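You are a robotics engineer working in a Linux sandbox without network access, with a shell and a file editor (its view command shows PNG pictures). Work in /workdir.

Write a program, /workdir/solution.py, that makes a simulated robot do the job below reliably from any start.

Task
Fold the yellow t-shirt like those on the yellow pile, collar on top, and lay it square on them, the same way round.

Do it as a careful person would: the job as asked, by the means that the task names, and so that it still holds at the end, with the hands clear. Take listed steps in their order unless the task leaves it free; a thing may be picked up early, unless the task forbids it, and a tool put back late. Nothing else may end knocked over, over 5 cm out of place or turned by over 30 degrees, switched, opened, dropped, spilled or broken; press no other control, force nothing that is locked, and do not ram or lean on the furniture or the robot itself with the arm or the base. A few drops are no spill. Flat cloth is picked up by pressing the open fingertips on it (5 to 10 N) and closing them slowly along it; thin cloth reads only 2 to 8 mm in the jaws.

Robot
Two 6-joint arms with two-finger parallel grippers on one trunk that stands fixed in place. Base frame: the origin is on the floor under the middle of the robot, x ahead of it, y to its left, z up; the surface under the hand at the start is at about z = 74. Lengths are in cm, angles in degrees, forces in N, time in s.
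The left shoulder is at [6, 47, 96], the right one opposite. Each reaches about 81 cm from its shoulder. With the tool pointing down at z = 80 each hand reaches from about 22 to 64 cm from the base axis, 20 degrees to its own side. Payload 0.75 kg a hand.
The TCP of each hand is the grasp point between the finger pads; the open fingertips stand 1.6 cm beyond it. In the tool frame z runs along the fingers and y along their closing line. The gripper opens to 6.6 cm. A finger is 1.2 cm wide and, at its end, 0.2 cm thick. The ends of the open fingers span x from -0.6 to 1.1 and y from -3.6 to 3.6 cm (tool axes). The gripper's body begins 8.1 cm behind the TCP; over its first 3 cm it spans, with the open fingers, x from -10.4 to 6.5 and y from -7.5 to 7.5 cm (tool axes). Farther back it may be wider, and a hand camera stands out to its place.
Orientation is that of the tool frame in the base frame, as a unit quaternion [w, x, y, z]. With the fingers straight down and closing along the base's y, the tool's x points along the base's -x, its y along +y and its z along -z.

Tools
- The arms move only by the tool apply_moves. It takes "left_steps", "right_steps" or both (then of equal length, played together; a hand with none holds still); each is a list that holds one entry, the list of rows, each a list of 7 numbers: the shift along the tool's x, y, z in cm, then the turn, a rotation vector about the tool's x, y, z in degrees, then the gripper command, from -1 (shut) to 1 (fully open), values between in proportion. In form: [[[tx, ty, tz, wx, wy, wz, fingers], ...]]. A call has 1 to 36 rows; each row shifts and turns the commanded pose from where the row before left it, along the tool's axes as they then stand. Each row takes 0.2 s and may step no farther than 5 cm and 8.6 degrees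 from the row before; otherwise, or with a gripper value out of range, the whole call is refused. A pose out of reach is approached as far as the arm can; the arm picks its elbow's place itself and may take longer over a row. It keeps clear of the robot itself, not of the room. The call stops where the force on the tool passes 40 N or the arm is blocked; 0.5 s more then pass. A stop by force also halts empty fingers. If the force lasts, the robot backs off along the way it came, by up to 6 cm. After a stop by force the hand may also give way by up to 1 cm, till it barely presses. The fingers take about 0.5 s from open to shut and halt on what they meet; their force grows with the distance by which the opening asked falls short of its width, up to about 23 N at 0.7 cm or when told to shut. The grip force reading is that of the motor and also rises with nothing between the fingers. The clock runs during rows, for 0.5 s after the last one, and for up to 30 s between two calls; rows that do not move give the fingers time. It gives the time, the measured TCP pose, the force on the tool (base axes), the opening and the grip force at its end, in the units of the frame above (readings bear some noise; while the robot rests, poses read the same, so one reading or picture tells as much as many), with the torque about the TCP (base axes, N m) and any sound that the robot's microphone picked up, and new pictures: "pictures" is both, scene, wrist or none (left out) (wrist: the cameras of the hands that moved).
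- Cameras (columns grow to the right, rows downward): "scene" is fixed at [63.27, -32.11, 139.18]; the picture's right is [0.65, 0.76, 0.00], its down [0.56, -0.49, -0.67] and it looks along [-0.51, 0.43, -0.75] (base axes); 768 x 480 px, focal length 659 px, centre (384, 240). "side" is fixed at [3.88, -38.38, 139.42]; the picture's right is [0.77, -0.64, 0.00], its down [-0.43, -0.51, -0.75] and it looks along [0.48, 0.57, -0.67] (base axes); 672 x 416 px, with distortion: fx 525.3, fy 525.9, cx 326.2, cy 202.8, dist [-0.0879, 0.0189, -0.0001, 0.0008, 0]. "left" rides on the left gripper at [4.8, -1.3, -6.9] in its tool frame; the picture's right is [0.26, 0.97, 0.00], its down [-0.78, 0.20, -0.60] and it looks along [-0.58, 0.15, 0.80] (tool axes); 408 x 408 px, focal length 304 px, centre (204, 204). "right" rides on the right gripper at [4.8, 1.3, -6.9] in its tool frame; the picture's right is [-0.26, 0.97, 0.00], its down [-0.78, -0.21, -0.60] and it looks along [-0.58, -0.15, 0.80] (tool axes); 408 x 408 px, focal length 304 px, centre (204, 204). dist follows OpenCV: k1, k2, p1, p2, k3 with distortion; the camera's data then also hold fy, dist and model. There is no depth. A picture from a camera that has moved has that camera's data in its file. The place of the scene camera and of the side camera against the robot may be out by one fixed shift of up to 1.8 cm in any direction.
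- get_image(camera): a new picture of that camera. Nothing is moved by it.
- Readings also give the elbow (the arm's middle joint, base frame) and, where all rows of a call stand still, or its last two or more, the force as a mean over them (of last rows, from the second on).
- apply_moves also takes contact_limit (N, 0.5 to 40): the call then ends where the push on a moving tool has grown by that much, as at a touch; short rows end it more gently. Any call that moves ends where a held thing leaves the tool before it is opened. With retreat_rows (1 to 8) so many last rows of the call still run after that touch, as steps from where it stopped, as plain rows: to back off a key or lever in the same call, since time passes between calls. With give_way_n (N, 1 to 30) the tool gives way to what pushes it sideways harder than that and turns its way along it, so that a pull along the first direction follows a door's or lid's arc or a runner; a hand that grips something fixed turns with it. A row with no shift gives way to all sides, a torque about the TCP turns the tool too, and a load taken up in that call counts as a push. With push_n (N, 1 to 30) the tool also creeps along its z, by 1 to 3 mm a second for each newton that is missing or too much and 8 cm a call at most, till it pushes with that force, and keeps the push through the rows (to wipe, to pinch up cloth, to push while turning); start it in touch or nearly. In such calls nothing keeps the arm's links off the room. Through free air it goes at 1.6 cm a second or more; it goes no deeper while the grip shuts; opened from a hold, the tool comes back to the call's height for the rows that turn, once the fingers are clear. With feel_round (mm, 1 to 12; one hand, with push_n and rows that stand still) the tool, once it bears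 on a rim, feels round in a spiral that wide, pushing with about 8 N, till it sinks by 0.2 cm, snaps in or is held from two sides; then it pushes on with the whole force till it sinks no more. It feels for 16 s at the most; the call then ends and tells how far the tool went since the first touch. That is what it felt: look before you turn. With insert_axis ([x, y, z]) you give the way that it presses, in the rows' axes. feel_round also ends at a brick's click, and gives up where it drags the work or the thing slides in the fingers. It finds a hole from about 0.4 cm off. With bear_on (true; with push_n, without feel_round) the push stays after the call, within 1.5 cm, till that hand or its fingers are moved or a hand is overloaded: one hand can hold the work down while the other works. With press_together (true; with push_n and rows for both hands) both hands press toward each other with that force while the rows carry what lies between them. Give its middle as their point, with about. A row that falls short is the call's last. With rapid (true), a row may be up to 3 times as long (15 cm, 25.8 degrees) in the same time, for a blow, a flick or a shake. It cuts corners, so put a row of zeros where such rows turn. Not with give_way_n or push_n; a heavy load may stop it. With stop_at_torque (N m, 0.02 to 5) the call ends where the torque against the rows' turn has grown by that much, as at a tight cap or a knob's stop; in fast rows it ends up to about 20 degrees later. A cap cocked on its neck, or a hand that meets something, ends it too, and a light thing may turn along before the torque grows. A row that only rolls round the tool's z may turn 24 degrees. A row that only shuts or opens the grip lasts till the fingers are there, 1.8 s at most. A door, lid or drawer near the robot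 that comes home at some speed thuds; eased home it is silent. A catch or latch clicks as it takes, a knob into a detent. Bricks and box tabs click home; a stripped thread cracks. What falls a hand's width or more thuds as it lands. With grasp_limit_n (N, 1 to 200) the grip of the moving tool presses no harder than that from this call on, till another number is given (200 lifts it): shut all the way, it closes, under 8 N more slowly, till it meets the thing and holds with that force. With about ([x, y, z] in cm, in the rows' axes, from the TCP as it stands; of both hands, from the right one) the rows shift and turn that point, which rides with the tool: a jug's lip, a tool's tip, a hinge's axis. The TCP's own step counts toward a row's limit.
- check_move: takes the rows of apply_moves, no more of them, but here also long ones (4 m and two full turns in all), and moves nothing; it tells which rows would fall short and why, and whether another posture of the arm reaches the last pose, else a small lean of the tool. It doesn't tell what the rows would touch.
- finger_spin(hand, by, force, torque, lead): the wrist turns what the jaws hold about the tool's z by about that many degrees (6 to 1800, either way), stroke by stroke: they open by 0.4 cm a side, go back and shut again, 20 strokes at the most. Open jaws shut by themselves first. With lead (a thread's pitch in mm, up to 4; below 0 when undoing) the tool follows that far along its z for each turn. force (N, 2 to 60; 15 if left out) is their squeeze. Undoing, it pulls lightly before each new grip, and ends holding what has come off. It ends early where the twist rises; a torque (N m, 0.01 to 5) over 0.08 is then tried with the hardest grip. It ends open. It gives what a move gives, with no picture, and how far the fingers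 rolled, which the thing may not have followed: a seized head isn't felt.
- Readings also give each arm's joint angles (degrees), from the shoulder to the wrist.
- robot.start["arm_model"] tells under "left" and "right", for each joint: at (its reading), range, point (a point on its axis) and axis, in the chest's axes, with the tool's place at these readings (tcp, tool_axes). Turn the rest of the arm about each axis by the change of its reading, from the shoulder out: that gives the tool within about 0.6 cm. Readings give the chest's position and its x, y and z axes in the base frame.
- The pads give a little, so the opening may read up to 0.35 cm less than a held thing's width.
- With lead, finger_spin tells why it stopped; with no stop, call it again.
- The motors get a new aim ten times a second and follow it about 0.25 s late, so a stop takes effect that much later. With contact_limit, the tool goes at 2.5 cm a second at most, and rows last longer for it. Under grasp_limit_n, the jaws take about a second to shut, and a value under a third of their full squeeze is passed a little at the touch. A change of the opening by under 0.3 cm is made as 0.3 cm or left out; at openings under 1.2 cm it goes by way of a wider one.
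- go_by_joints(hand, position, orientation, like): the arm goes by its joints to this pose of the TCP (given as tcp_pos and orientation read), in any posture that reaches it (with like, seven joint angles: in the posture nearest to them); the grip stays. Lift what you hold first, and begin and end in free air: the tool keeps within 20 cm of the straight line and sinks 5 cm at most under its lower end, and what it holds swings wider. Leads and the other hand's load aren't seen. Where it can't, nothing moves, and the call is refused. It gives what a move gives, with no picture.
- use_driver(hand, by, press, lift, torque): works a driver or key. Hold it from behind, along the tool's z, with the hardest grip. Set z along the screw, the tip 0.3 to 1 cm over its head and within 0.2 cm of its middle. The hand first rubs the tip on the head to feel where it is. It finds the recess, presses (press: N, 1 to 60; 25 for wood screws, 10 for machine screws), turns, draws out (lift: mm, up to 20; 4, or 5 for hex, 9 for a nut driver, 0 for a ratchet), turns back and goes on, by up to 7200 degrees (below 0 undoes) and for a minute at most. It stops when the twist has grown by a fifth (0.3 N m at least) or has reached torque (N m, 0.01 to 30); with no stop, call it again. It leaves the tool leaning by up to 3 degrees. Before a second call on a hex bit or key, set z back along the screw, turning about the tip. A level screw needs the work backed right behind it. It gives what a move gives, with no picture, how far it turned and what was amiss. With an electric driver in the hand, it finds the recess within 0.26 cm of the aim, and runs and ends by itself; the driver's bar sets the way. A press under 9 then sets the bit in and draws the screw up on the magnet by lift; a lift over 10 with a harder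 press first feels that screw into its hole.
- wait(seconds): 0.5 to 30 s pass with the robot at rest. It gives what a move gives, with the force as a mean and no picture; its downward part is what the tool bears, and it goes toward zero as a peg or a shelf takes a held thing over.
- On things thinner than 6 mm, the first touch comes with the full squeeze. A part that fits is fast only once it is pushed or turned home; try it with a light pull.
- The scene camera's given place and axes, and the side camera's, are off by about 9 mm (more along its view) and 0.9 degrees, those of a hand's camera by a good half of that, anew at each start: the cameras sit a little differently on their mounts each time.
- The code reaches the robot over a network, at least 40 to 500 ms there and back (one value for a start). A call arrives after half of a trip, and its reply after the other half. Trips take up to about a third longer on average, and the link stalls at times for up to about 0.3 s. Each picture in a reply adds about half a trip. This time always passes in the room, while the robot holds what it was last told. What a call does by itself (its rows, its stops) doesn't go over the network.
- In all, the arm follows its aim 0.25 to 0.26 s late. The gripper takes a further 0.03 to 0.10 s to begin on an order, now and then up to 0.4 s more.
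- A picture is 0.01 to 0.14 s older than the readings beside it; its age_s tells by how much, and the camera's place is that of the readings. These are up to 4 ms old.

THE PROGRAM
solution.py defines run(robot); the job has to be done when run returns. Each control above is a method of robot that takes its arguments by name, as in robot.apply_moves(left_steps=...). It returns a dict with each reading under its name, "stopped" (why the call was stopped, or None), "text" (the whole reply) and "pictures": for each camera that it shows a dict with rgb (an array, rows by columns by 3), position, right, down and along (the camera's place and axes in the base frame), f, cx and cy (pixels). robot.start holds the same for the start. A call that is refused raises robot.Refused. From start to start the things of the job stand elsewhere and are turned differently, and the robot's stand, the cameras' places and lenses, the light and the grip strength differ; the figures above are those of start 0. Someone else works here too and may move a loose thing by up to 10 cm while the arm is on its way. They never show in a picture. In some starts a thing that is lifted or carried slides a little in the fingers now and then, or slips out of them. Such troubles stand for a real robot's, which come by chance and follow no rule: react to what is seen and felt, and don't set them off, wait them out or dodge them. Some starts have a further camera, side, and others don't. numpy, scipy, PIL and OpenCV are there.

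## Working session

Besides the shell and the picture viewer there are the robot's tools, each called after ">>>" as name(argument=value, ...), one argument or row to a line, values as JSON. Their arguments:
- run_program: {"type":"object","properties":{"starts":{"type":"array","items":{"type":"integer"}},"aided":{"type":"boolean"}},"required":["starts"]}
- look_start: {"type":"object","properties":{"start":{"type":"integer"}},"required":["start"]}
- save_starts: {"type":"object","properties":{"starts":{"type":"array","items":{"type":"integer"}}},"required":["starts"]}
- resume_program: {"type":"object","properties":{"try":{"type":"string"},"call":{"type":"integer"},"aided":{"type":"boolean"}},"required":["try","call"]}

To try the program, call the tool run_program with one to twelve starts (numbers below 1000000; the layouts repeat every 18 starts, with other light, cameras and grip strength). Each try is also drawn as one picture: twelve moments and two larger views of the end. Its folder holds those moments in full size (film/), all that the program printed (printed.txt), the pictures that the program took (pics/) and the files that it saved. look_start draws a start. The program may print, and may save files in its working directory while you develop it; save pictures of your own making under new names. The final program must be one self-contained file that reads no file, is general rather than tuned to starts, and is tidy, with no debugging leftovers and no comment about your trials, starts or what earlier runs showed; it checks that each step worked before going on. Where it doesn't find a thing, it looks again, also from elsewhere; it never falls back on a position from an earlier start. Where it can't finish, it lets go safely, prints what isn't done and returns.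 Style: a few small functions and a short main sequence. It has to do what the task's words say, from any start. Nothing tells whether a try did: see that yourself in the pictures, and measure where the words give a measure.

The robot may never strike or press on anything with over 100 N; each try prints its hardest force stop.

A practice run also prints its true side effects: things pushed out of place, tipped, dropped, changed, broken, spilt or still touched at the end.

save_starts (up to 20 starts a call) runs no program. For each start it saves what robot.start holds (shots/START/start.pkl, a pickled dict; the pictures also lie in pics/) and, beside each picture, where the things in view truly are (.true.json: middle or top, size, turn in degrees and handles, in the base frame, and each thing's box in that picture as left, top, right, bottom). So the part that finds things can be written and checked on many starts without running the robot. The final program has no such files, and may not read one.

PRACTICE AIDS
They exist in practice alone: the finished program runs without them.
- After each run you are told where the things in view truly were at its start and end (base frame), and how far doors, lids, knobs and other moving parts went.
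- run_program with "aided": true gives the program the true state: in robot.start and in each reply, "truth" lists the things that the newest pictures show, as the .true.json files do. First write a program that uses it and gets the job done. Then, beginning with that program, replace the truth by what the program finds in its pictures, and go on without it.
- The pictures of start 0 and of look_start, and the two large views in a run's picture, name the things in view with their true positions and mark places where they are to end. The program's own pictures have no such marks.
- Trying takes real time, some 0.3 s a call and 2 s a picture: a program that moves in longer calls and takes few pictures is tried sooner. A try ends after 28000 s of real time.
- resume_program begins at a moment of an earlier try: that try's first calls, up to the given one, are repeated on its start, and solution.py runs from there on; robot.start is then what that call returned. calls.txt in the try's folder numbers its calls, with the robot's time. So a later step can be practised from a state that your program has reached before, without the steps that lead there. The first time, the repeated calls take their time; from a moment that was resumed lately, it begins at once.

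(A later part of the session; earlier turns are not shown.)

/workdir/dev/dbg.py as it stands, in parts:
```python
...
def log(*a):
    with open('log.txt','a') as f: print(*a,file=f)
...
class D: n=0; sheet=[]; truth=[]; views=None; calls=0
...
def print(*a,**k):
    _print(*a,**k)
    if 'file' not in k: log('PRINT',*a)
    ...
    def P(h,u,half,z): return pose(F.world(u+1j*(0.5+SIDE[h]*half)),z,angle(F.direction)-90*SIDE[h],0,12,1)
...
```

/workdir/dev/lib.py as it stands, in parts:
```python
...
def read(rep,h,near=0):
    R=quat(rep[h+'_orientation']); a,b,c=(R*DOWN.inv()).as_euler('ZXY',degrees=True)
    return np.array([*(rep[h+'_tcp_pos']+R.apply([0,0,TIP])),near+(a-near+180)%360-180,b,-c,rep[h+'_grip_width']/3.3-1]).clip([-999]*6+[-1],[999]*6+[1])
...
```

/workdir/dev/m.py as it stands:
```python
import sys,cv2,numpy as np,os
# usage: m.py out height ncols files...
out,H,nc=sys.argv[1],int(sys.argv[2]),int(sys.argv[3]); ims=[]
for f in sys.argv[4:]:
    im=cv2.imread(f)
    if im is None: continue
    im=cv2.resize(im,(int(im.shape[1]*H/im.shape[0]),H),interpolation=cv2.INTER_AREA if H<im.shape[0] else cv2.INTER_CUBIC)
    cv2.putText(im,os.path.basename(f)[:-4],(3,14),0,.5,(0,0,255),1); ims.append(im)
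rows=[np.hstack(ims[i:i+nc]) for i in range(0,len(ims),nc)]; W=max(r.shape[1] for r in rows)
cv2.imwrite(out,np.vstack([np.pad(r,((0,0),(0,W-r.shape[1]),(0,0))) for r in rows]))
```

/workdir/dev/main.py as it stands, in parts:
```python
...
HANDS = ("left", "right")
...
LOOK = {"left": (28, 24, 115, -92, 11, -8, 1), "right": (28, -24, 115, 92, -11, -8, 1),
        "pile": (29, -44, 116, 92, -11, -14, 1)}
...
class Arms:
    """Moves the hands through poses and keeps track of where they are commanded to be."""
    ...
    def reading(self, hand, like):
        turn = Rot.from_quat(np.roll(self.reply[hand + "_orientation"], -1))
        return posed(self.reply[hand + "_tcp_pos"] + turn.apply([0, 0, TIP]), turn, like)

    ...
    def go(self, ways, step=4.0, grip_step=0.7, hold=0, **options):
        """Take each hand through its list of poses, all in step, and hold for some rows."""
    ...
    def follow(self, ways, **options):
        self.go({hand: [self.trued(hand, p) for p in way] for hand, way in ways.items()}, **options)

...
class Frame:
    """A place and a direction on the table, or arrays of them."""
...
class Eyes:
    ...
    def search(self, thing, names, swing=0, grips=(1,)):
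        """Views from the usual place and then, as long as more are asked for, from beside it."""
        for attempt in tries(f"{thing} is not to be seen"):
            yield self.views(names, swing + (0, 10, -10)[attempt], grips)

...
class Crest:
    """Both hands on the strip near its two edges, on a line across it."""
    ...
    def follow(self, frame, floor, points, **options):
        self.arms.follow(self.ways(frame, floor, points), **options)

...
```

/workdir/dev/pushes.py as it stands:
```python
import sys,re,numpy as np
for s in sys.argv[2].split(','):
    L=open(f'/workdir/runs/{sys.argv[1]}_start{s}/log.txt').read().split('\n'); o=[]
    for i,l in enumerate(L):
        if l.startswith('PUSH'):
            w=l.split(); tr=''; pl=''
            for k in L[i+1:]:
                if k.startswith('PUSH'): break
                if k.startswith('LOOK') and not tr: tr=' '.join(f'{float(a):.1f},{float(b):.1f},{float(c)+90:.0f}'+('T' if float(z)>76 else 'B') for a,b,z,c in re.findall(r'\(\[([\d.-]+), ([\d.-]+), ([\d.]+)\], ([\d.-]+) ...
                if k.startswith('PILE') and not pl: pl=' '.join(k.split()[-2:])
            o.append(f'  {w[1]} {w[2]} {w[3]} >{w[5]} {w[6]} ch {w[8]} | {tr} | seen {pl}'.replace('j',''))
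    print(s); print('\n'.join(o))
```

```bash
cd /workdir; python3 dev/pushes.py 022 15,11,10,17,5,14,12,6 | sed 's/  */ /g' | cut -c1-130; grep -A14 'drag_onto' runs/022_start15/log.txt | grep -v '^LOOK\|^PROF' | sed 's/  */ /g' | grep -m4 -B1 'ERR\|PILE' | cut -c1-200; for s in 4 16 2; do grep PILE runs/022_start$s/log.txt | tail -4 | tr '\n' '|'; echo; done
```

```text
15
 r 51.5-41.1 -24 >31.9-35.0 -11 ch 20.5+0.0 | 32.1,-35.2,-19T 32.7,-36.2,-20B | seen 31.6-34.9 -17.1
 r 31.6-34.9 -17 >32.5-18.5 8 ch 16.4+0.5 | 33.3,-19.5,8T 34.6,-22.6,7B | seen 33.3-20.6 8.7
 r 33.3-20.6 9 >31.8-0.5 1 ch 20.2-0.1 | 34.4,-22.3,5B | seen 30.8-0.3 5.0
 r 29.9-1.1 -3 >30.4+9.4 -3 ch 10.5-0.0 | 34.5,-22.6,5B 21.1,8.4,2B | seen 30.4+8.6 -9.7
 l 30.4+8.6 -10 >34.8-14.0 32 ch 23.0+0.0 | 34.5,-22.6,5B | seen 29.3-1.0 -0.8
 l 29.3-1.0 -1 >32.4-18.7 21 ch 18.0+0.0 | 23.2,-21.8,23B 40.3,-34.8,19B | seen 31.7-17.8 32.6
 r 31.7-17.8 33 >39.3-42.2 2 ch 25.5+0.0 | 29.1,-39.3,-15B | seen 44.4-49.2 -51.0
 r 44.4-49.2 -51 >51.5-41.1 -31 ch 10.7-0.1 | 29.1,-39.3,-15B | seen 44.2-49.3 -50.9
 r 44.2-49.3 -51 >52.8-38.4 -27 ch 13.9+0.2 | 29.1,-39.3,-15B | seen 44.2-49.2 -50.8
 r 44.2-49.2 -51 >52.8-38.4 -27 ch 13.8+0.1 | 29.1,-39.3,-15B | seen 44.3-49.3 -51.3
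 r 44.3-49.3 -51 >51.5-41.1 -31 ch 10.8-0.1 | 29.1,-39.3,-15B | seen 44.3-49.2 -51.1
 r 44.3-49.2 -51 >53.0-38.5 -29 ch 13.8+0.2 | 29.1,-39.3,-15B | seen 44.1-49.2 -51.2
11
 r 57.1-48.5 -2 >51.0-31.6 42 ch 18.0-0.0 | | seen 50.8-33.1 42.6
 r 50.8-33.1 43 >38.6-19.9 43 ch 18.0-0.0 | 39.5,-19.6,44T 39.7,-20.4,42B | seen 39.2-20.5 43.2
 r 39.2-20.5 43 >31.8-4.9 5 ch 17.2+0.4 | 34.7,-6.0,0T 34.7,-6.7,-2B | seen 34.4-6.7 -4.7
 l 34.4-6.7 -5 >32.5-12.4 3 ch 5.6-1.8 | 34.0,-12.0,0T 34.4,-11.9,1B | seen 33.1-12.4 1.0
 r 33.1-12.4 1 >31.8+0.6 3 ch 13.0+0.8 | | seen 32.8-1.0 2.5
 l 36.8-3.1 6 >40.1-13.1 31 ch 10.5+0.0 | | seen 36.5-4.2 4.6
 l 36.5-4.2 5 >38.2-12.0 19 ch 8.0+0.0 | | seen 36.3-6.3 -8.9
 l 36.3-6.3 -9 >37.0-16.8 16 ch 10.5+0.0 | | seen 41.3-7.5 -47.1
 r 41.3-7.5 -47 >47.7+0.8 -28 ch 10.5-0.0 | | seen 39.4-3.3 11.9
 l 39.4-3.3 12 >43.2-13.1 31 ch 10.5+0.0 | | seen 39.8-4.7 14.3
 l 39.8-4.7 14 >42.7-12.1 29 ch 8.0+0.0 | | seen 40.0-5.3 15.8
 l 40.0-5.3 16 >43.1-12.6 30 ch 8.0+0.0 | | seen 40.9-5.4 16.8
 l 40.9-5.4 17 >44.1-12.7 31 ch 8.0+0.0 | | seen 40.4-6.4 18.3
 l 40.4-6.4 18 >42.6-11.4 28 ch 5.5+0.0 | | seen 40.3-6.7 19.1
10
 r 37.2-45.2 -20 >36.9-27.2 23 ch 18.0-0.0 | 36.5,-27.9,28T 36.7,-29.1,25B | seen 36.2-28.5 26.5
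 r 36.2-28.5 26 >31.5-9.8 1 ch 19.3+0.0 | 32.0,-10.3,5T 32.2,-10.6,3B | seen 31.6-10.5 6.2
 r 31.6-10.5 6 >31.8+0.7 -1 ch 11.2-0.7 | 29.0,-0.2,7T | seen 31.4+0.1 0.2
 l 29.8+0.6 7 >34.2-14.3 26 ch 15.5+0.0 | 33.7,-14.4,28T 35.1,-13.4,24B | seen 34.6-13.7 27.4
 r 34.6-13.7 27 >39.1-37.5 -6 ch 24.2-0.0 | 38.0,-37.7,-7T 40.1,-37.6,-9B | seen 38.8-36.9 -7.2
 r 38.8-36.9 -7 >37.2-45.2 -20 ch 8.5+0.5 | 35.9,-45.5,-20T 38.0,-45.1,-22B | seen 36.9-44.8 -21.6
17
 r 35.6-44.5 -29 >34.3-47.2 -22 ch 3.0+0.0 | 35.4,-47.3,-21T 35.2,-46.8,-24B | seen 34.7-46.4 -20.1
 r 34.7-46.4 -20 >35.1-30.9 17 ch 15.5-0.0 | 35.2,-31.0,21T 35.6,-31.7,19B | seen 34.2-31.1 21.4
 r 34.2-31.1 21 >31.0-15.9 3 ch 15.5-0.0 | 31.5,-15.9,6T 31.8,-16.2,4B | seen 30.8-15.8 5.9
 r 30.8-15.8 6 >31.8+1.6 -3 ch 17.4-1.4 | 28.9,0.4,4T | seen 30.8+1.1 -3.7
 l 29.7+1.5 2 >33.7-16.0 24 ch 18.0+0.0 | 33.2,-15.5,28T 34.9,-14.5,22B | seen 34.3-14.5 26.1
 r 34.3-14.5 26 >37.7-36.7 -8 ch 22.5-0.2 | 36.4,-36.8,-6T 38.6,-37.0,-10B | seen 37.2-35.7 -8.0
 r 37.2-35.7 -8 >35.6-44.5 -22 ch 8.9+0.7 | 34.3,-44.6,-21T 36.4,-44.3,-25B | seen 35.7-43.9 -23.6
5
 r 38.4-43.5 -27 >37.2-46.3 -20 ch 3.0+0.0 | 37.6,-46.1,-21T 37.3,-45.7,-24B | seen 37.1-46.1 -18.5
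 r 37.1-46.1 -19 >36.5-28.0 20 ch 18.1+0.3 | 35.8,-28.6,19T 36.4,-28.5,11B | seen 35.2-29.4 19.4
 r 35.2-29.4 19 >31.5-6.8 -0 ch 22.9-0.1 | 32.1,-7.0,4T 32.5,-8.0,0B | seen 31.7-7.7 5.8
 r 31.7-7.7 6 >31.8+1.1 -1 ch 8.8-0.4 | 28.9,0.4,5T | seen 31.7+0.4 2.3
 l 29.5-0.4 1 >33.3-18.0 23 ch 18.0+0.0 | 32.8,-17.2,23T 35.1,-16.1,19B | seen 34.1-16.9 22.3
 r 34.1-16.9 22 >39.1-33.1 6 ch 16.9+0.9 | 36.5,-32.5,3T | seen 38.0-32.2 3.5
 r 38.0-32.2 3 >37.6-46.4 -13 ch 14.2+0.8 | 35.2,-45.3,-15T 37.8,-45.8,-17B | seen 36.7-45.7 -15.2
14
 r 36.0-38.7 3 >33.4-15.9 10 ch 23.0-0.0 | 33.4,-16.3,12T 33.5,-16.6,12B | seen 32.9-16.5 11.6
 r 32.9-16.5 12 >31.8-0.5 1 ch 16.0-0.6 | 31.9,-1.3,4T | seen 31.7-1.3 4.4
 l 29.5-1.6 8 >32.8-18.5 15 ch 17.2-0.1 | 33.0,-17.7,18T 34.2,-16.2,12B | seen 33.7-16.9 16.2
 r 33.7-16.9 16 >35.9-33.2 -1 ch 16.5-0.0 | 35.2,-33.1,2T 36.5,-32.5,-3B | seen 35.7-31.9 2.7
 r 35.7-31.9 3 >36.0-38.7 3 ch 6.8-0.1 | 35.7,-39.5,5T 37.1,-38.5,0B | seen 36.1-38.4 6.4
12
 r 40.9-41.0 9 >37.1-28.5 25 ch 13.0-0.0 | 37.3,-28.3,25T | seen 36.7-28.4 26.3
 r 36.7-28.4 26 >32.2-12.8 5 ch 16.2+0.1 | 33.2,-13.4,4T 33.6,-13.7,3B | seen 32.5-13.2 4.6
 r 32.5-13.2 5 >31.8-2.3 5 ch 10.9-0.2 | 33.0,-2.9,3T | seen 31.8-3.0 4.9
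 l 30.9-3.6 3 >34.3-18.7 22 ch 15.5+0.0 | 34.5,-17.0,20T 36.2,-16.2,19B | seen 35.0-17.1 18.2
 r 35.0-17.1 18 >40.9-41.0 9 ch 24.5+0.1 | 39.4,-40.4,3T 41.4,-39.8,3B | seen 40.2-40.7 2.1
6
 r 50.3-37.8 14 >42.0-24.8 51 ch 15.5-0.0 | 42.0,-25.5,47T 42.2,-26.2,43B | seen 42.5-25.6 46.9
 r 42.5-25.6 47 >32.0-6.3 7 ch 22.1+0.6 | 32.0,-6.2,9T 32.1,-6.2,8B | seen 31.9-6.4 10.3
 r 31.9-6.4 10 >31.8-0.8 1 ch 5.6-0.5 | 31.9,-0.7,3T | seen 31.5-0.8 3.2
 l 29.7-1.1 6 >32.0-10.0 20 ch 9.2+0.2 | 31.3,-9.4,20T 33.5,-8.1,18B | seen 32.4-8.9 21.1
 r 32.4-8.9 21 >44.4-29.2 41 ch 23.6-0.1 | | seen 44.1-26.7 43.3
 r 44.1-26.7 43 >50.3-37.8 14 ch 12.7+0.1 | | seen 49.9-36.7 14.6
 93 lay_on_pile/pile/views t=255 r [ 28. -24. 115. 92. -11. -8. 1.] off [-0.3 0.5 -1.4 0.3 1.3 -1.6] F [ 0.3 0.9 -0.8] w 6.6 
PILE 0.54 29.9-1.1j -2.7
PILE 0.00 17.2+10.0j -6.9|PILE 0.16 38.9+3.5j -39.6|PILE 0.28 30.4+0.4j -0.1|PILE 0.09 39.9-9.0j -46.1|
PILE 0.60 30.1-0.8j 6.3|PILE 0.26 29.4-1.4j 10.6|PILE 0.28 29.7-1.8j 6.3|PILE 0.28 29.8-1.5j 6.9|
PILE 0.48 28.8-1.2j 7.6|PILE 0.19 38.1+2.6j 44.6|PILE 0.28 29.1-1.3j 10.3|PILE 0.12 38.7-8.6j 44.6|
```

```bash
cd /workdir; grep -A7 '^PUSH r 31.6\|^PUSH r 33.3\|^PUSH r 51.5' runs/022_start15/log.txt | grep 'push_pile\|PUSH' | sed 's/  */ /g; s/[a-z_]*\/slide\///; s/slide\///' | cut -c1-150; grep drag_onto runs/022_start11/log.txt | sed 's/  */ /g; s/lay_on_pile.//'| tail -6 | cut -c1-170; grep '^LOOK' runs/022_start11/log.txt | cut -c1-50 | sed -n 12,24p | tr '\n' '|'; python3 dev/m.py /tmp/a.png 420 4 $(ls runs/022_start11/pics/*_scene.png | tail -n +2) runs/022_start11/film/0[6-9]* runs/022_start11/L1[89].png
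```

```text
PUSH r 51.5-41.1j -24 > 31.9-35.0j -11 chord 20.5+0.0j off -1.3 cost 18.4
 57 push_pile/hover t=168 r [ 64.8 -45.6 78.6 154.7 -1.1 0.1 1. ] off [-0.3 0.4 -0.7 0.9 0.3 0.5] F [ 0.2 -0.6 0.2] w 6.57 
 58 push_pile/hover t=169 r [ 64.8 -45.6 75.2 154.5 -1.1 0.1 1. ] off [-0.3 0.4 -0.7 0.9 0.3 0.4] F [1.3 0.9 1.1] w 6.57 
 59 push_pile t=171 r [ 64.8 -45.6 75.2 154.5 -1.1 0.1 1. ] off [-0.4 0.4 -1.2 1. 0.3 0.5] F [-4.1 -1.2 5.4] w 6.54 
 60 push_pile t=175 r [ 43.9 -36.1 74. 166.1 -0.5 13.9 1. ] off [ 0.3 -0.4 0.5 -0.5 0.4 0.4] F [ 5.8 -0.1 -0.5] w 6.57 
 61 push_pile t=176 r [ 46.2 -36.9 76. 165.6 -0. 14.4 1. ] off [-0.3 0.5 0.2 0.1 -0.3 -0.2] F [-2. -1.2 0.8] w 6.57 
PUSH r 31.6-34.9j -17 > 32.5-18.5j 8 chord 16.4+0.5j off -3.5 cost 3.9
 64 push_pile/hover t=185 r [ 31.4 -47.3 78.6 70.3 1.8 14.9 1. ] off [ 0.2 0.5 0.9 0.6 -0.8 0.8] F [ 0.9 -0.6 1.1] w 6.57 
 65 push_pile/hover t=186 r [ 31.4 -47.3 75.2 70.1 1.7 14.9 1. ] off [ 0.5 0.5 0.8 0.1 -1. 0.8] F [-0.3 -0.2 0.5] w 6.57 
 66 push_pile t=188 r [ 31.4 -47.3 75.2 70.1 1.7 14.9 1. ] off [ 0.5 0.5 0.6 0.1 -1. 0.8] F [-0.3 -1. 0.8] w 6.57 
 67 push_pile t=193 r [ 37.2 -27.9 75.9 95. 2.1 14.7 1. ] off [-0.3 -0.7 0.7 -0.6 0.5 -0.1] F [-2.5 -3.8 5.6] w 6.58 
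 68 push_pile t=194 r [ 37.2 -30.6 76.6 94.4 2.5 14.6 1. ] off [ 0.4 0.7 -0. 0.6 -0.6 -0.1] F [ 0.6 0.4 -0.7] w 6.57 
PUSH r 33.3-20.6j 9 > 31.8-0.5j 1 chord 20.2-0.1j off 0.9 cost 3.3
 71 push_pile/hover t=202 r [ 34.3 -32.6 78.6 96.2 1.9 15.8 1. ] off [ 0.2 0.6 0.5 1.1 -0.3 -0.3] F [0.7 0.5 0.9] w 6.57 
 72 push_pile/hover t=204 r [ 34.3 -32.6 75.2 96.1 1.8 15.8 1. ] off [ 0.4 0.7 1. 0.9 -0.9 0.1] F [-9.2 -7.5 28. ] w 6.33 
 73 push_pile t=206 r [ 34.3 -32.6 75.2 96.1 1.8 15.8 1. ] off [ 0. 0.4 1.1 0.9 0.3 -0.2] F [ 2.8 0.7 -1.6] w 6.57 
 74 push_pile t=210 r [ 31. -10.4 76.5 88.3 2.5 14.4 1. ] off [ 0. -0.5 0.3 -0.3 -0.5 -0.2] F [-0.9 -1.7 1.2] w 6.57 
 75 push_pile t=211 r [ 31.1 -12.9 76.8 88. 2. 14.2 1. ] off [-0.3 0.3 -0.7 0.5 0.6 -0.8] F [ 2. 3.8 -1.9] w 6.57 
 98 drag_onto t=275 l [ 52.4 7.4 85.2 -71.2 14.4 22.9 -1. ] off [-1.1 0. -2.9 -1.8 -1.8 -2.5] F [ 5. -5.5 -2. ] w 0.62 
 98 drag_onto t=275 r [ 51.9 -7.2 85.2 67.7 -16. 23.8 -1. ] off [-0.9 -0.2 -3. 1.3 1.2 -2.6] F [ 4.2 3.7 -2. ] w 0.17 
 99 drag_onto t=279 l [ 26.2 7.2 85.2 -67.4 -0.1 22.7 -1. ] off [-0.5 0.7 -1.5 -1.5 0. -2.3] F [ 2.3 -4. -1.4] w 0.62 
 99 drag_onto t=279 r [26.7 -7.5 85.2 71.7 -0.8 23.9 -1. ] off [-0.4 -0.5 -1.7 0.3 0.2 -2.3] F [ 2.1 4.2 -0.6] w 0.15 
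100 drag_onto t=281 l [ 23. 7.1 80.6 -67.8 -12.8 22.8 -1. ] off [-0.5 0.6 -0.6 -1.4 0.5 -0.9] F [ 1.3 -0.4 1.4] w 0.6 ERR stopped in row 6 (right hand): the held thing le
100 drag_onto t=281 r [23.5 -7.6 80.6 71.8 11.4 23.6 -1. ] off [-0.3 -0.1 -0.6 0.5 -0.5 -0.9] F [ 0.6 -0.2 0.6] w 0.0 ERR stopped in row 6 (right hand): the held thing le
LOOK 12 call 76 fetch_pile/slide/pile [('neck', [7|LOOK 13 call 83 fetch_pile/slide/pile [('neck', [7|LOOK 14 call 90 fetch_pile/slide/pile [('neck', [7|LOOK 15 call 93 lay_on_pile/pile [('neck', [79.1, |LOOK 16 call 106 lay_on_pile/pile [('neck', [61.1,|LOOK 17 call 113 put_pile_back/slide/pile [('neck'|LOOK 18 call 120 put_pile_back/slide/pile [('neck'|LOOK 19 call 127 put_pile_back/slide/pile [('neck'|LOOK 20 call 134 put_pile_back/slide/pile [('neck'|LOOK 21 call 141 put_pile_back/slide/pile [('neck'|LOOK 22 call 148 put_pile_back/slide/pile [('neck'|LOOK 23 call 155 put_pile_back/slide/pile [('neck'|LOOK 24 call 162 put_pile_back/slide/pile [('neck'|
```

```bash
cd /workdir; cat > dev/rides.py <<'E'
import re,sys,glob,numpy as np
R=[]
for d in sorted(sum((glob.glob(f'runs/{r}_start*') for r in sys.argv[1].split(',')),[])):
    L=open(d+'/log.txt').read().split('\n')
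    for i,l in enumerate(L):
        if l.startswith('PUSH'):
            z=[];F=[];P=[]
            for k in L[i+1:i+14]:
                if k.startswith('PUSH'): break
                if 'push_pile' in k and not k.startswith('LIMIT'):
                    a=[np.array(x.split(),float) for x in re.findall(r'\[([^\]]*)\]',k)[:3]]; z.append(a[0][2]+a[1][2]); F.append(a[2][2]); P.append(a[0])
            if len(z)>=4:
                h=l.split()[1]; sh=6+(47j if h=='l' else -47j); r=[abs(complex(*p[:2])-sh) for p in (P[1],P[-2])]
                R.append((d[5:8]+'.'+d[14:],h,*r,z[1],z[2],z[-2],F[2],F[-2],P[1][5]))
A=np.array([r[2:] for r in R]); print(len(R),'z hover/settled/end pct',*[np.percentile(A[:,k],(5,50,80,95)).round(1) for k in(2,3,4)])
for r in R:
    if r[5]>74.9 or r[6]>75.0: print(r[0],r[1],'r %.0f>%.0f z %.1f %.1f %.1f F %.0f %.0f lean %.0f'%r[2:])
E
python3 dev/rides.py 021,022
```

```text
151 z hover/settled/end pct [74.5 75.4 76.  76.2] [74.2 75.1 75.6 76. ] [74.2 74.6 74.9 76.2]
021.0 r r 27>33 z 75.6 75.4 74.9 F 2 2 lean 13
021.0 r r 33>46 z 75.5 75.2 74.7 F 2 2 lean 16
021.0 r r 30>26 z 75.7 75.4 74.5 F 3 0 lean 11
021.1 r r 38>42 z 75.8 75.8 74.7 F 6 4 lean 6
021.1 r r 33>44 z 75.5 75.2 74.8 F 2 2 lean 9
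021.1 r r 45>43 z 76.0 75.6 74.5 F 2 -1 lean 8
021.1 r r 27>28 z 75.7 75.5 75.0 F 2 2 lean 9
021.11 r r 54>46 z 76.1 75.5 74.5 F 1 1 lean 4
021.11 r r 42>36 z 76.0 75.6 74.0 F 2 4 lean 5
021.11 r r 24>35 z 75.6 75.4 75.6 F 2 2 lean 7
021.11 r r 32>46 z 75.3 75.0 74.7 F 2 2 lean 8
021.11 r r 43>49 z 75.8 75.4 74.8 F 2 3 lean 10
021.11 r r 31>39 z 75.4 75.2 75.7 F 2 2 lean 13
021.13 r r 31>41 z 75.4 75.2 74.8 F 2 2 lean 18
021.13 r r 35>42 z 75.4 75.0 74.6 F 1 1 lean 18
021.13 r r 31>25 z 76.0 75.7 74.9 F 2 -2 lean 16
021.16 r r 33>29 z 75.3 75.0 74.2 F 2 -3 lean 4
021.16 r r 29>42 z 75.8 75.5 74.6 F 2 3 lean 6
021.16 l r 44>59 z 75.3 75.4 74.9 F 4 3 lean 18
021.16 r r 41>37 z 76.1 75.6 74.7 F 1 -2 lean 14
021.2 r r 30>44 z 75.3 75.1 74.6 F 1 2 lean 7
021.2 r r 33>25 z 75.8 75.5 75.0 F 1 -2 lean 11
021.3 r r 41>45 z 75.7 75.3 74.8 F 1 2 lean 12
021.3 r r 43>41 z 75.4 75.0 74.4 F 1 3 lean 12
021.3 r r 35>32 z 75.4 75.1 74.4 F 2 0 lean 12
021.3 r r 34>45 z 75.6 75.4 74.9 F 2 1 lean 13
021.3 r r 46>44 z 76.2 75.8 74.5 F 2 -1 lean 10
021.4 r r 25>32 z 75.7 75.6 74.9 F 1 1 lean 7
021.4 r r 28>45 z 75.5 75.1 74.8 F 2 1 lean 8
021.4 r r 46>49 z 75.9 75.4 74.7 F 2 4 lean 9
021.4 r r 30>40 z 75.3 75.2 75.1 F 2 1 lean 12
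021.5 r r 25>24 z 76.0 75.8 75.1 F 3 -2 lean 17
021.6 r r 46>41 z 76.0 75.6 74.8 F 2 -2 lean 6
021.6 r r 37>35 z 76.1 75.8 74.7 F 3 4 lean 7
021.6 r r 36>43 z 75.4 75.0 74.5 F 2 4 lean 7
021.6 r r 49>50 z 76.3 75.8 75.5 F 2 1 lean 9
021.7 r r 37>44 z 75.7 75.3 74.7 F 2 1 lean 3
021.7 r r 36>35 z 76.0 75.7 75.0 F 1 -1 lean 12
021.9 r r 41>47 z 76.4 76.2 74.4 F 3 2 lean 11
021.9 r r 40>40 z 75.5 75.2 74.8 F 2 0 lean 11
021.9 r r 40>46 z 75.7 75.4 75.0 F 2 2 lean 14
021.9 r r 48>46 z 76.0 75.6 74.6 F 1 1 lean 13
022.10 r r 34>36 z 75.3 75.0 74.7 F 2 1 lean 12
022.10 r r 35>45 z 75.4 75.1 74.4 F 1 1 lean 14
022.10 l r 40>58 z 75.2 75.2 74.3 F 2 2 lean 16
022.10 r r 43>39 z 75.9 75.5 74.5 F 2 -2 lean 14
022.11 r r 53>44 z 76.0 75.5 74.3 F 1 -2 lean 11
022.11 r r 41>39 z 76.2 75.8 74.3 F 2 3 lean 12
022.11 r r 36>47 z 75.4 75.0 74.7 F 2 1 lean 14
022.11 l r 46>59 z 76.0 76.0 76.2 F 2 2 lean 16
022.11 l r 47>57 z 76.0 76.0 76.2 F 2 2 lean 15
022.11 l r 49>60 z 76.2 76.2 76.2 F 1 2 lean 15
022.11 r r 41>55 z 75.5 75.2 74.6 F 3 1 lean 17
022.11 l r 48>61 z 76.2 76.2 76.2 F 2 2 lean 15
022.11 l r 49>60 z 76.1 76.0 76.2 F 2 2 lean 15
022.11 l r 50>60 z 76.1 76.1 76.2 F 3 4 lean 15
022.11 l r 50>61 z 76.1 76.1 76.2 F 2 4 lean 15
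022.11 l r 51>59 z 76.0 76.0 76.2 F 3 2 lean 15
022.12 r r 34>34 z 75.5 75.2 74.8 F 1 4 lean 14
022.12 r r 35>44 z 75.4 75.2 75.0 F 1 0 lean 16
022.14 r r 31>37 z 75.3 75.0 74.9 F 2 2 lean 4
022.14 r r 33>44 z 75.4 75.0 74.7 F 2 1 lean 14
022.14 r r 40>35 z 76.0 75.6 74.4 F 1 -2 lean 13
022.15 r r 25>37 z 76.0 75.8 76.6 F 1 6 lean 15
022.15 r r 32>44 z 76.2 76.3 76.8 F -2 1 lean 16
022.15 r r 41>52 z 75.1 75.1 74.6 F 5 5 lean 16
022.15 l r 42>61 z 75.8 75.4 74.5 F 1 2 lean 4
022.16 r r 33>32 z 75.4 75.1 74.4 F 2 2 lean 11
022.16 r r 31>43 z 75.4 75.2 74.4 F 2 3 lean 13
022.17 r r 32>38 z 75.7 75.3 75.0 F 2 4 lean 5
022.17 r r 31>31 z 75.4 75.0 74.7 F 2 3 lean 13
022.17 r r 31>45 z 75.4 75.1 75.0 F 2 2 lean 16
022.17 r r 42>37 z 76.1 75.8 74.4 F 1 -1 lean 11
022.2 r r 30>45 z 75.3 75.1 74.5 F 2 1 lean 13
022.4 r r 23>35 z 75.6 75.5 75.3 F 2 0 lean 4
022.4 r r 32>45 z 75.4 75.2 74.4 F 1 2 lean 15
022.5 r r 34>40 z 75.9 75.8 74.8 F 3 3 lean 5
022.5 r r 32>38 z 75.3 75.0 74.8 F 2 2 lean 15
022.5 r r 37>45 z 75.5 75.1 74.6 F 2 1 lean 15
022.5 r r 43>37 z 76.2 75.8 74.5 F 1 1 lean 14
022.6 r r 44>39 z 75.9 75.3 74.5 F 1 1 lean 13
022.6 r r 37>42 z 75.6 75.2 74.5 F 1 2 lean 13
022.6 l r 41>53 z 75.4 75.4 76.0 F 1 1 lean 17
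022.6 r r 46>51 z 76.1 75.6 74.7 F 2 2 lean 16
022.8 r r 34>44 z 76.0 75.6 74.8 F 2 0 lean 4
022.8 r r 35>40 z 75.4 75.1 74.8 F 2 1 lean 15
022.8 r r 40>46 z 75.5 75.2 74.7 F 2 1 lean 15
022.8 r r 48>42 z 76.2 75.7 74.5 F 1 -0 lean 14
```

View /tmp/a.png

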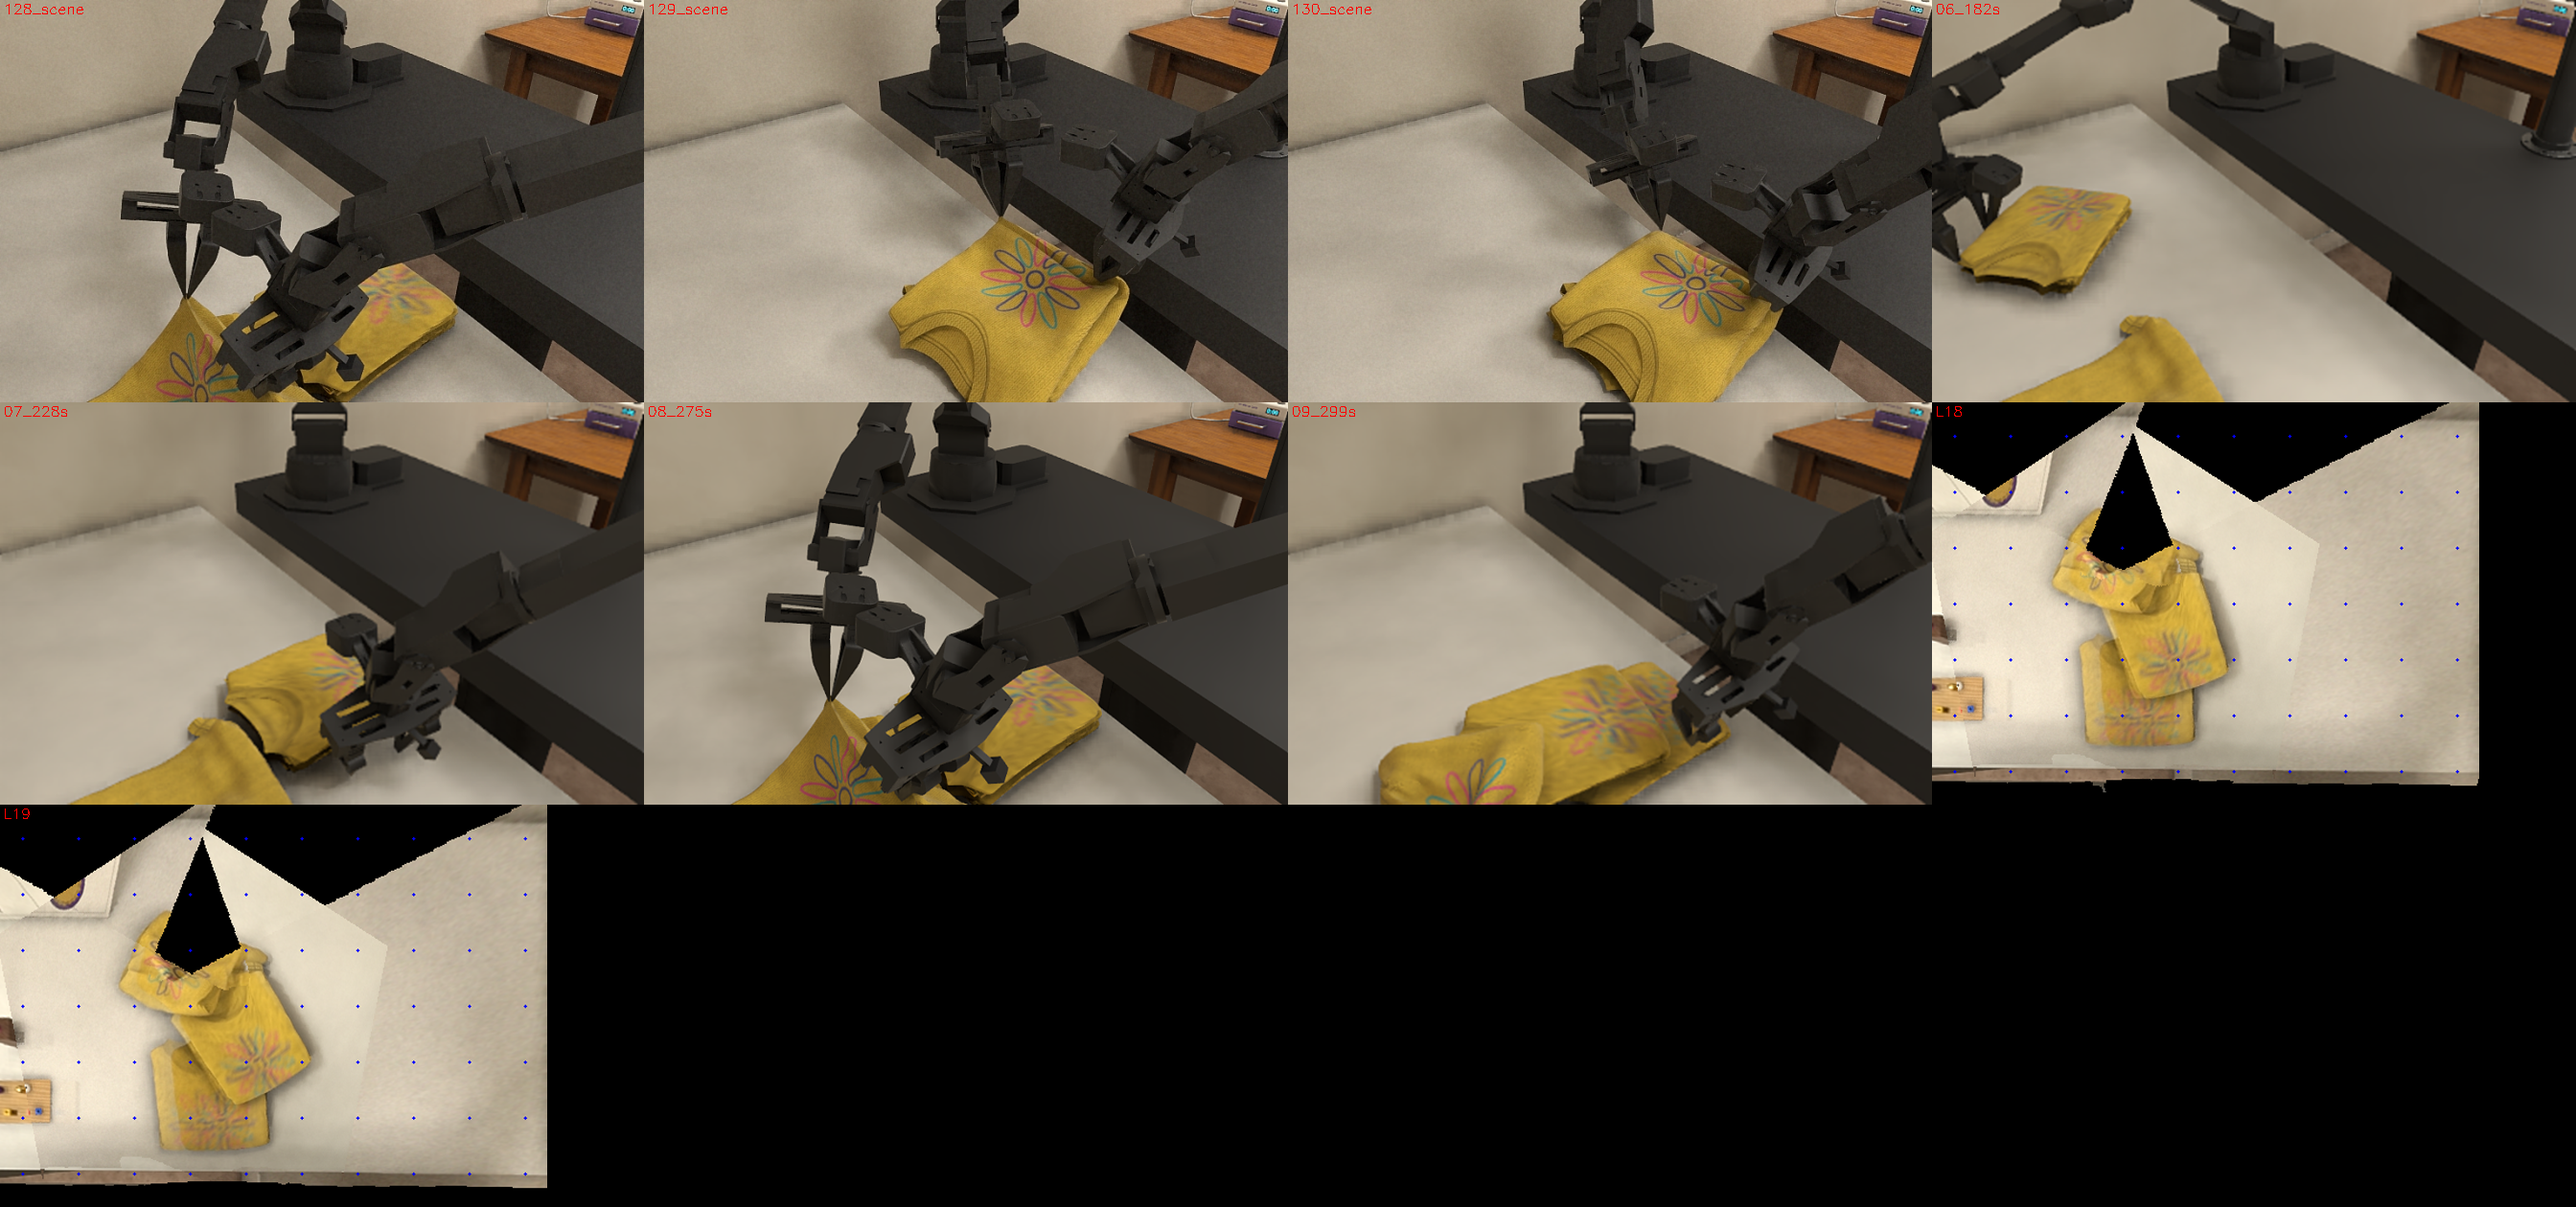

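```bash
cd /workdir; cat > dev/dragged.py <<'E'
import re,sys,glob,numpy as np
for d in sorted(sum((glob.glob(f'runs/{r}_start*') for r in sys.argv[1].split(',')),[])):
    L=open(d+'/log.txt').read().split('\n'); T=[];after=False;pre=None;post=None
    for l in L:
        if 'drag_onto t' in l and pre is None and T: pre=T[-1]; T=[]
        if l.startswith('LOOK'):
            T+=[e[0] for e in eval(l[l.index('['):]) if e[0]!='neck' and e[0][2]>76]
            if pre and 'lay_on' in l[:60] and T: post=T[0]
    if pre and post: print(d[5:8]+'.'+d[14:],re.findall(r"DRAG\w*': [^,}]*",L[0]),'%.1f %.1f'%(post[0]-pre[0],post[1]-pre[1]),'(pre %.1f %.1f)'%tuple(pre[:2]),end=' | ')
E
python3 dev/dragged.py 021,022
```

```text
021.1 [] -0.2 10.4 (pre 31.3 -11.5) | 021.11 [] 0.6 16.7 (pre 32.3 -15.9) | 021.13 [] -0.2 8.2 (pre 32.2 -9.9) | 021.16 ["DRAG_OPENING': 0.3"] -0.2 0.0 (pre 31.5 -3.3) | 021.2 [] -0.9 0.0 (pre 32.1 -2.0) | 021.4 [] 0.0 0.0 (pre 30.7 1.1) | 021.7 [] -0.3 0.0 (pre 32.6 -1.7) | 021.9 [] -0.1 0.0 (pre 32.9 0.5) | 022.10 ["DRAG_H': 7"] -3.0 10.1 (pre 32.0 -10.3) | 022.12 ["DRAG_H': 7"] -2.0 -0.4 (pre 33.0 -2.9) | 022.14 ["DRAG_H': 4.5"] -2.6 -0.9 (pre 31.9 -1.3) | 022.16 [] -1.1 0.0 (pre 31.0 -1.6) | 022.17 ["DRAG_H': 7"] -2.6 16.3 (pre 31.5 -15.9) | 022.2 ["DRAG_H': 7"] -3.4 -0.4 (pre 32.3 -1.0) | 022.4 [] -0.2 0.0 (pre 32.0 1.1) | 022.5 ["DRAG_H': 4.5"] -3.2 7.4 (pre 32.1 -7.0) | 022.6 ["DRAG_H': 4.5"] -3.0 -0.5 (pre 31.9 -0.7) | 022.8 [] -1.1 5.8 (pre 33.1 -5.2) | 
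```

```bash
cd /workdir; cat dev/main.py > solution.py; cat >> solution.py <<'E'

def run(robot):
    arms=Arms(robot); out=[]
    arms.go({h:[np.array(LOOK[h],float)] for h in HANDS})
    for tilt,w in ((12,17),(20,17),(28,17),(20,15)):
        c=Crest(arms,w,20); c.follow(Frame(26+0j,1),78.2,[(0,8,tilt,-0.2),(-3,2.4,tilt,-0.2)])
        for x in np.arange(22,16.9,-.75):
            try: c.follow(Frame(x+0j,1),78.2,[(0,2.4,tilt,-0.2)],step=.8)
            except Trouble as e:
                m=re.search(r'\w+ hand out of reach.*',arms.reply['text']); print(tilt,w,x,str(e)[:80],m and m[0][50:170]); break
            m=re.search(r'\w+ hand out of reach.*',arms.reply['text'])
            if m: print(tilt,w,x,m[0][50:170]); break
        else: print(tilt,w,'free',arms.reading('left',arms.aim['left']).round(1))
        c.follow(Frame(26+0j,1),78.2,[(0,8,tilt,-0.2)])
E
```

```text
(no output)
```

>>> run_program(
  starts=[1],
  aided=true,
)

```text
start 1: the program ran to its end; ended at 33 s after 26 calls; force stops 0; side effects: none; picture: runs/023_start1/film.png
truly, at the start (base frame, cm): yellow t-shirt middle [41.7, 2.0, 74.2], its own corners (two of the hem, then the upper outer ends) [[65.7, -13.5, 74.2], [63.9, 19.8, 74.2], [28.9, 26.6, 74.3], [31.5, -23.8, 74.3]], the middle of its top edge [21.4, 0.9, 74.2], 100% lying open; letter cube middle [26.1, 37.8, 75.6], turned -86.0 degrees; round bead middle [30.5, 40.2, 75.7], turned -74.0 degrees; folded yellow t-shirt middle [42.4, -41.2, 77.1], turned -121.0 degrees; beadable pen middle [40.8, 45.0, 83.0], turned -90.0 degrees; folded yellow t-shirt middle [41.7, -41.4, 75.0], turned -124.0 degrees; letter cube middle [26.1, 42.6, 75.6], turned -90.0 degrees; end ball middle [30.5, 45.0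, 75.7], turned -90.0 degrees; pin board middle [28.3, 45.0, 74.7], turned -90.0 degrees; letter cube middle [26.1, 47.4, 75.6], turned -94.0 degrees; round bead middle [30.5, 49.8, 75.7], turned -82.0 degrees; letter cube middle [26.1, 52.2, 75.6], turned -98.0 degrees
truly, at the end (base frame, cm): yellow t-shirt middle [41.7, 2.0, 74.2], its own corners (two of the hem, then the upper outer ends) [[65.7, -13.5, 74.2], [63.9, 19.8, 74.2], [28.9, 26.6, 74.3], [31.5, -23.8, 74.3]], the middle of its top edge [21.4, 0.9, 74.2], 100% lying open; letter cube middle [26.1, 37.8, 75.6], turned -86.0 degrees; round bead middle [30.5, 40.2, 75.7], turned -74.0 degrees; letter cube middle [26.1, 42.6, 75.6], turned -90.0 degrees; folded yellow t-shirt middle [42.4, -41.2, 77.1], turned -121.0 degrees; end ball middle [30.5, 45.0, 75.7], turned -90.0 degrees; pin board middle [28.3, 45.0, 74.7], turned -90.0 degrees; beadable pen middle [40.8, 45.0, 83.0], turned -90.0 degrees; letter cube middle [26.1, 47.4, 75.6], turned -94.0 degrees; round bead middle [30.5, 49.8, 75.7], turned -82.0 degrees
12 17 19.75 rm can: row 1 (row 1: the arm would meet the robot's body; short by 0.6 cm and 0.0 degrees)
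20 17 19.75 rm can: row 1 (row 1: the arm would meet the robot's body; short by 0.6 cm and 0.0 degrees)
28 17 19.0 rm can: row 1 (row 1: the arm would meet the robot's body; short by 0.6 cm and 0.0 degrees)
20 15 19.75 rm can: row 1 (row 1: the arm would meet the robot's body; short by 0.6 cm and 0.0 degrees)
```

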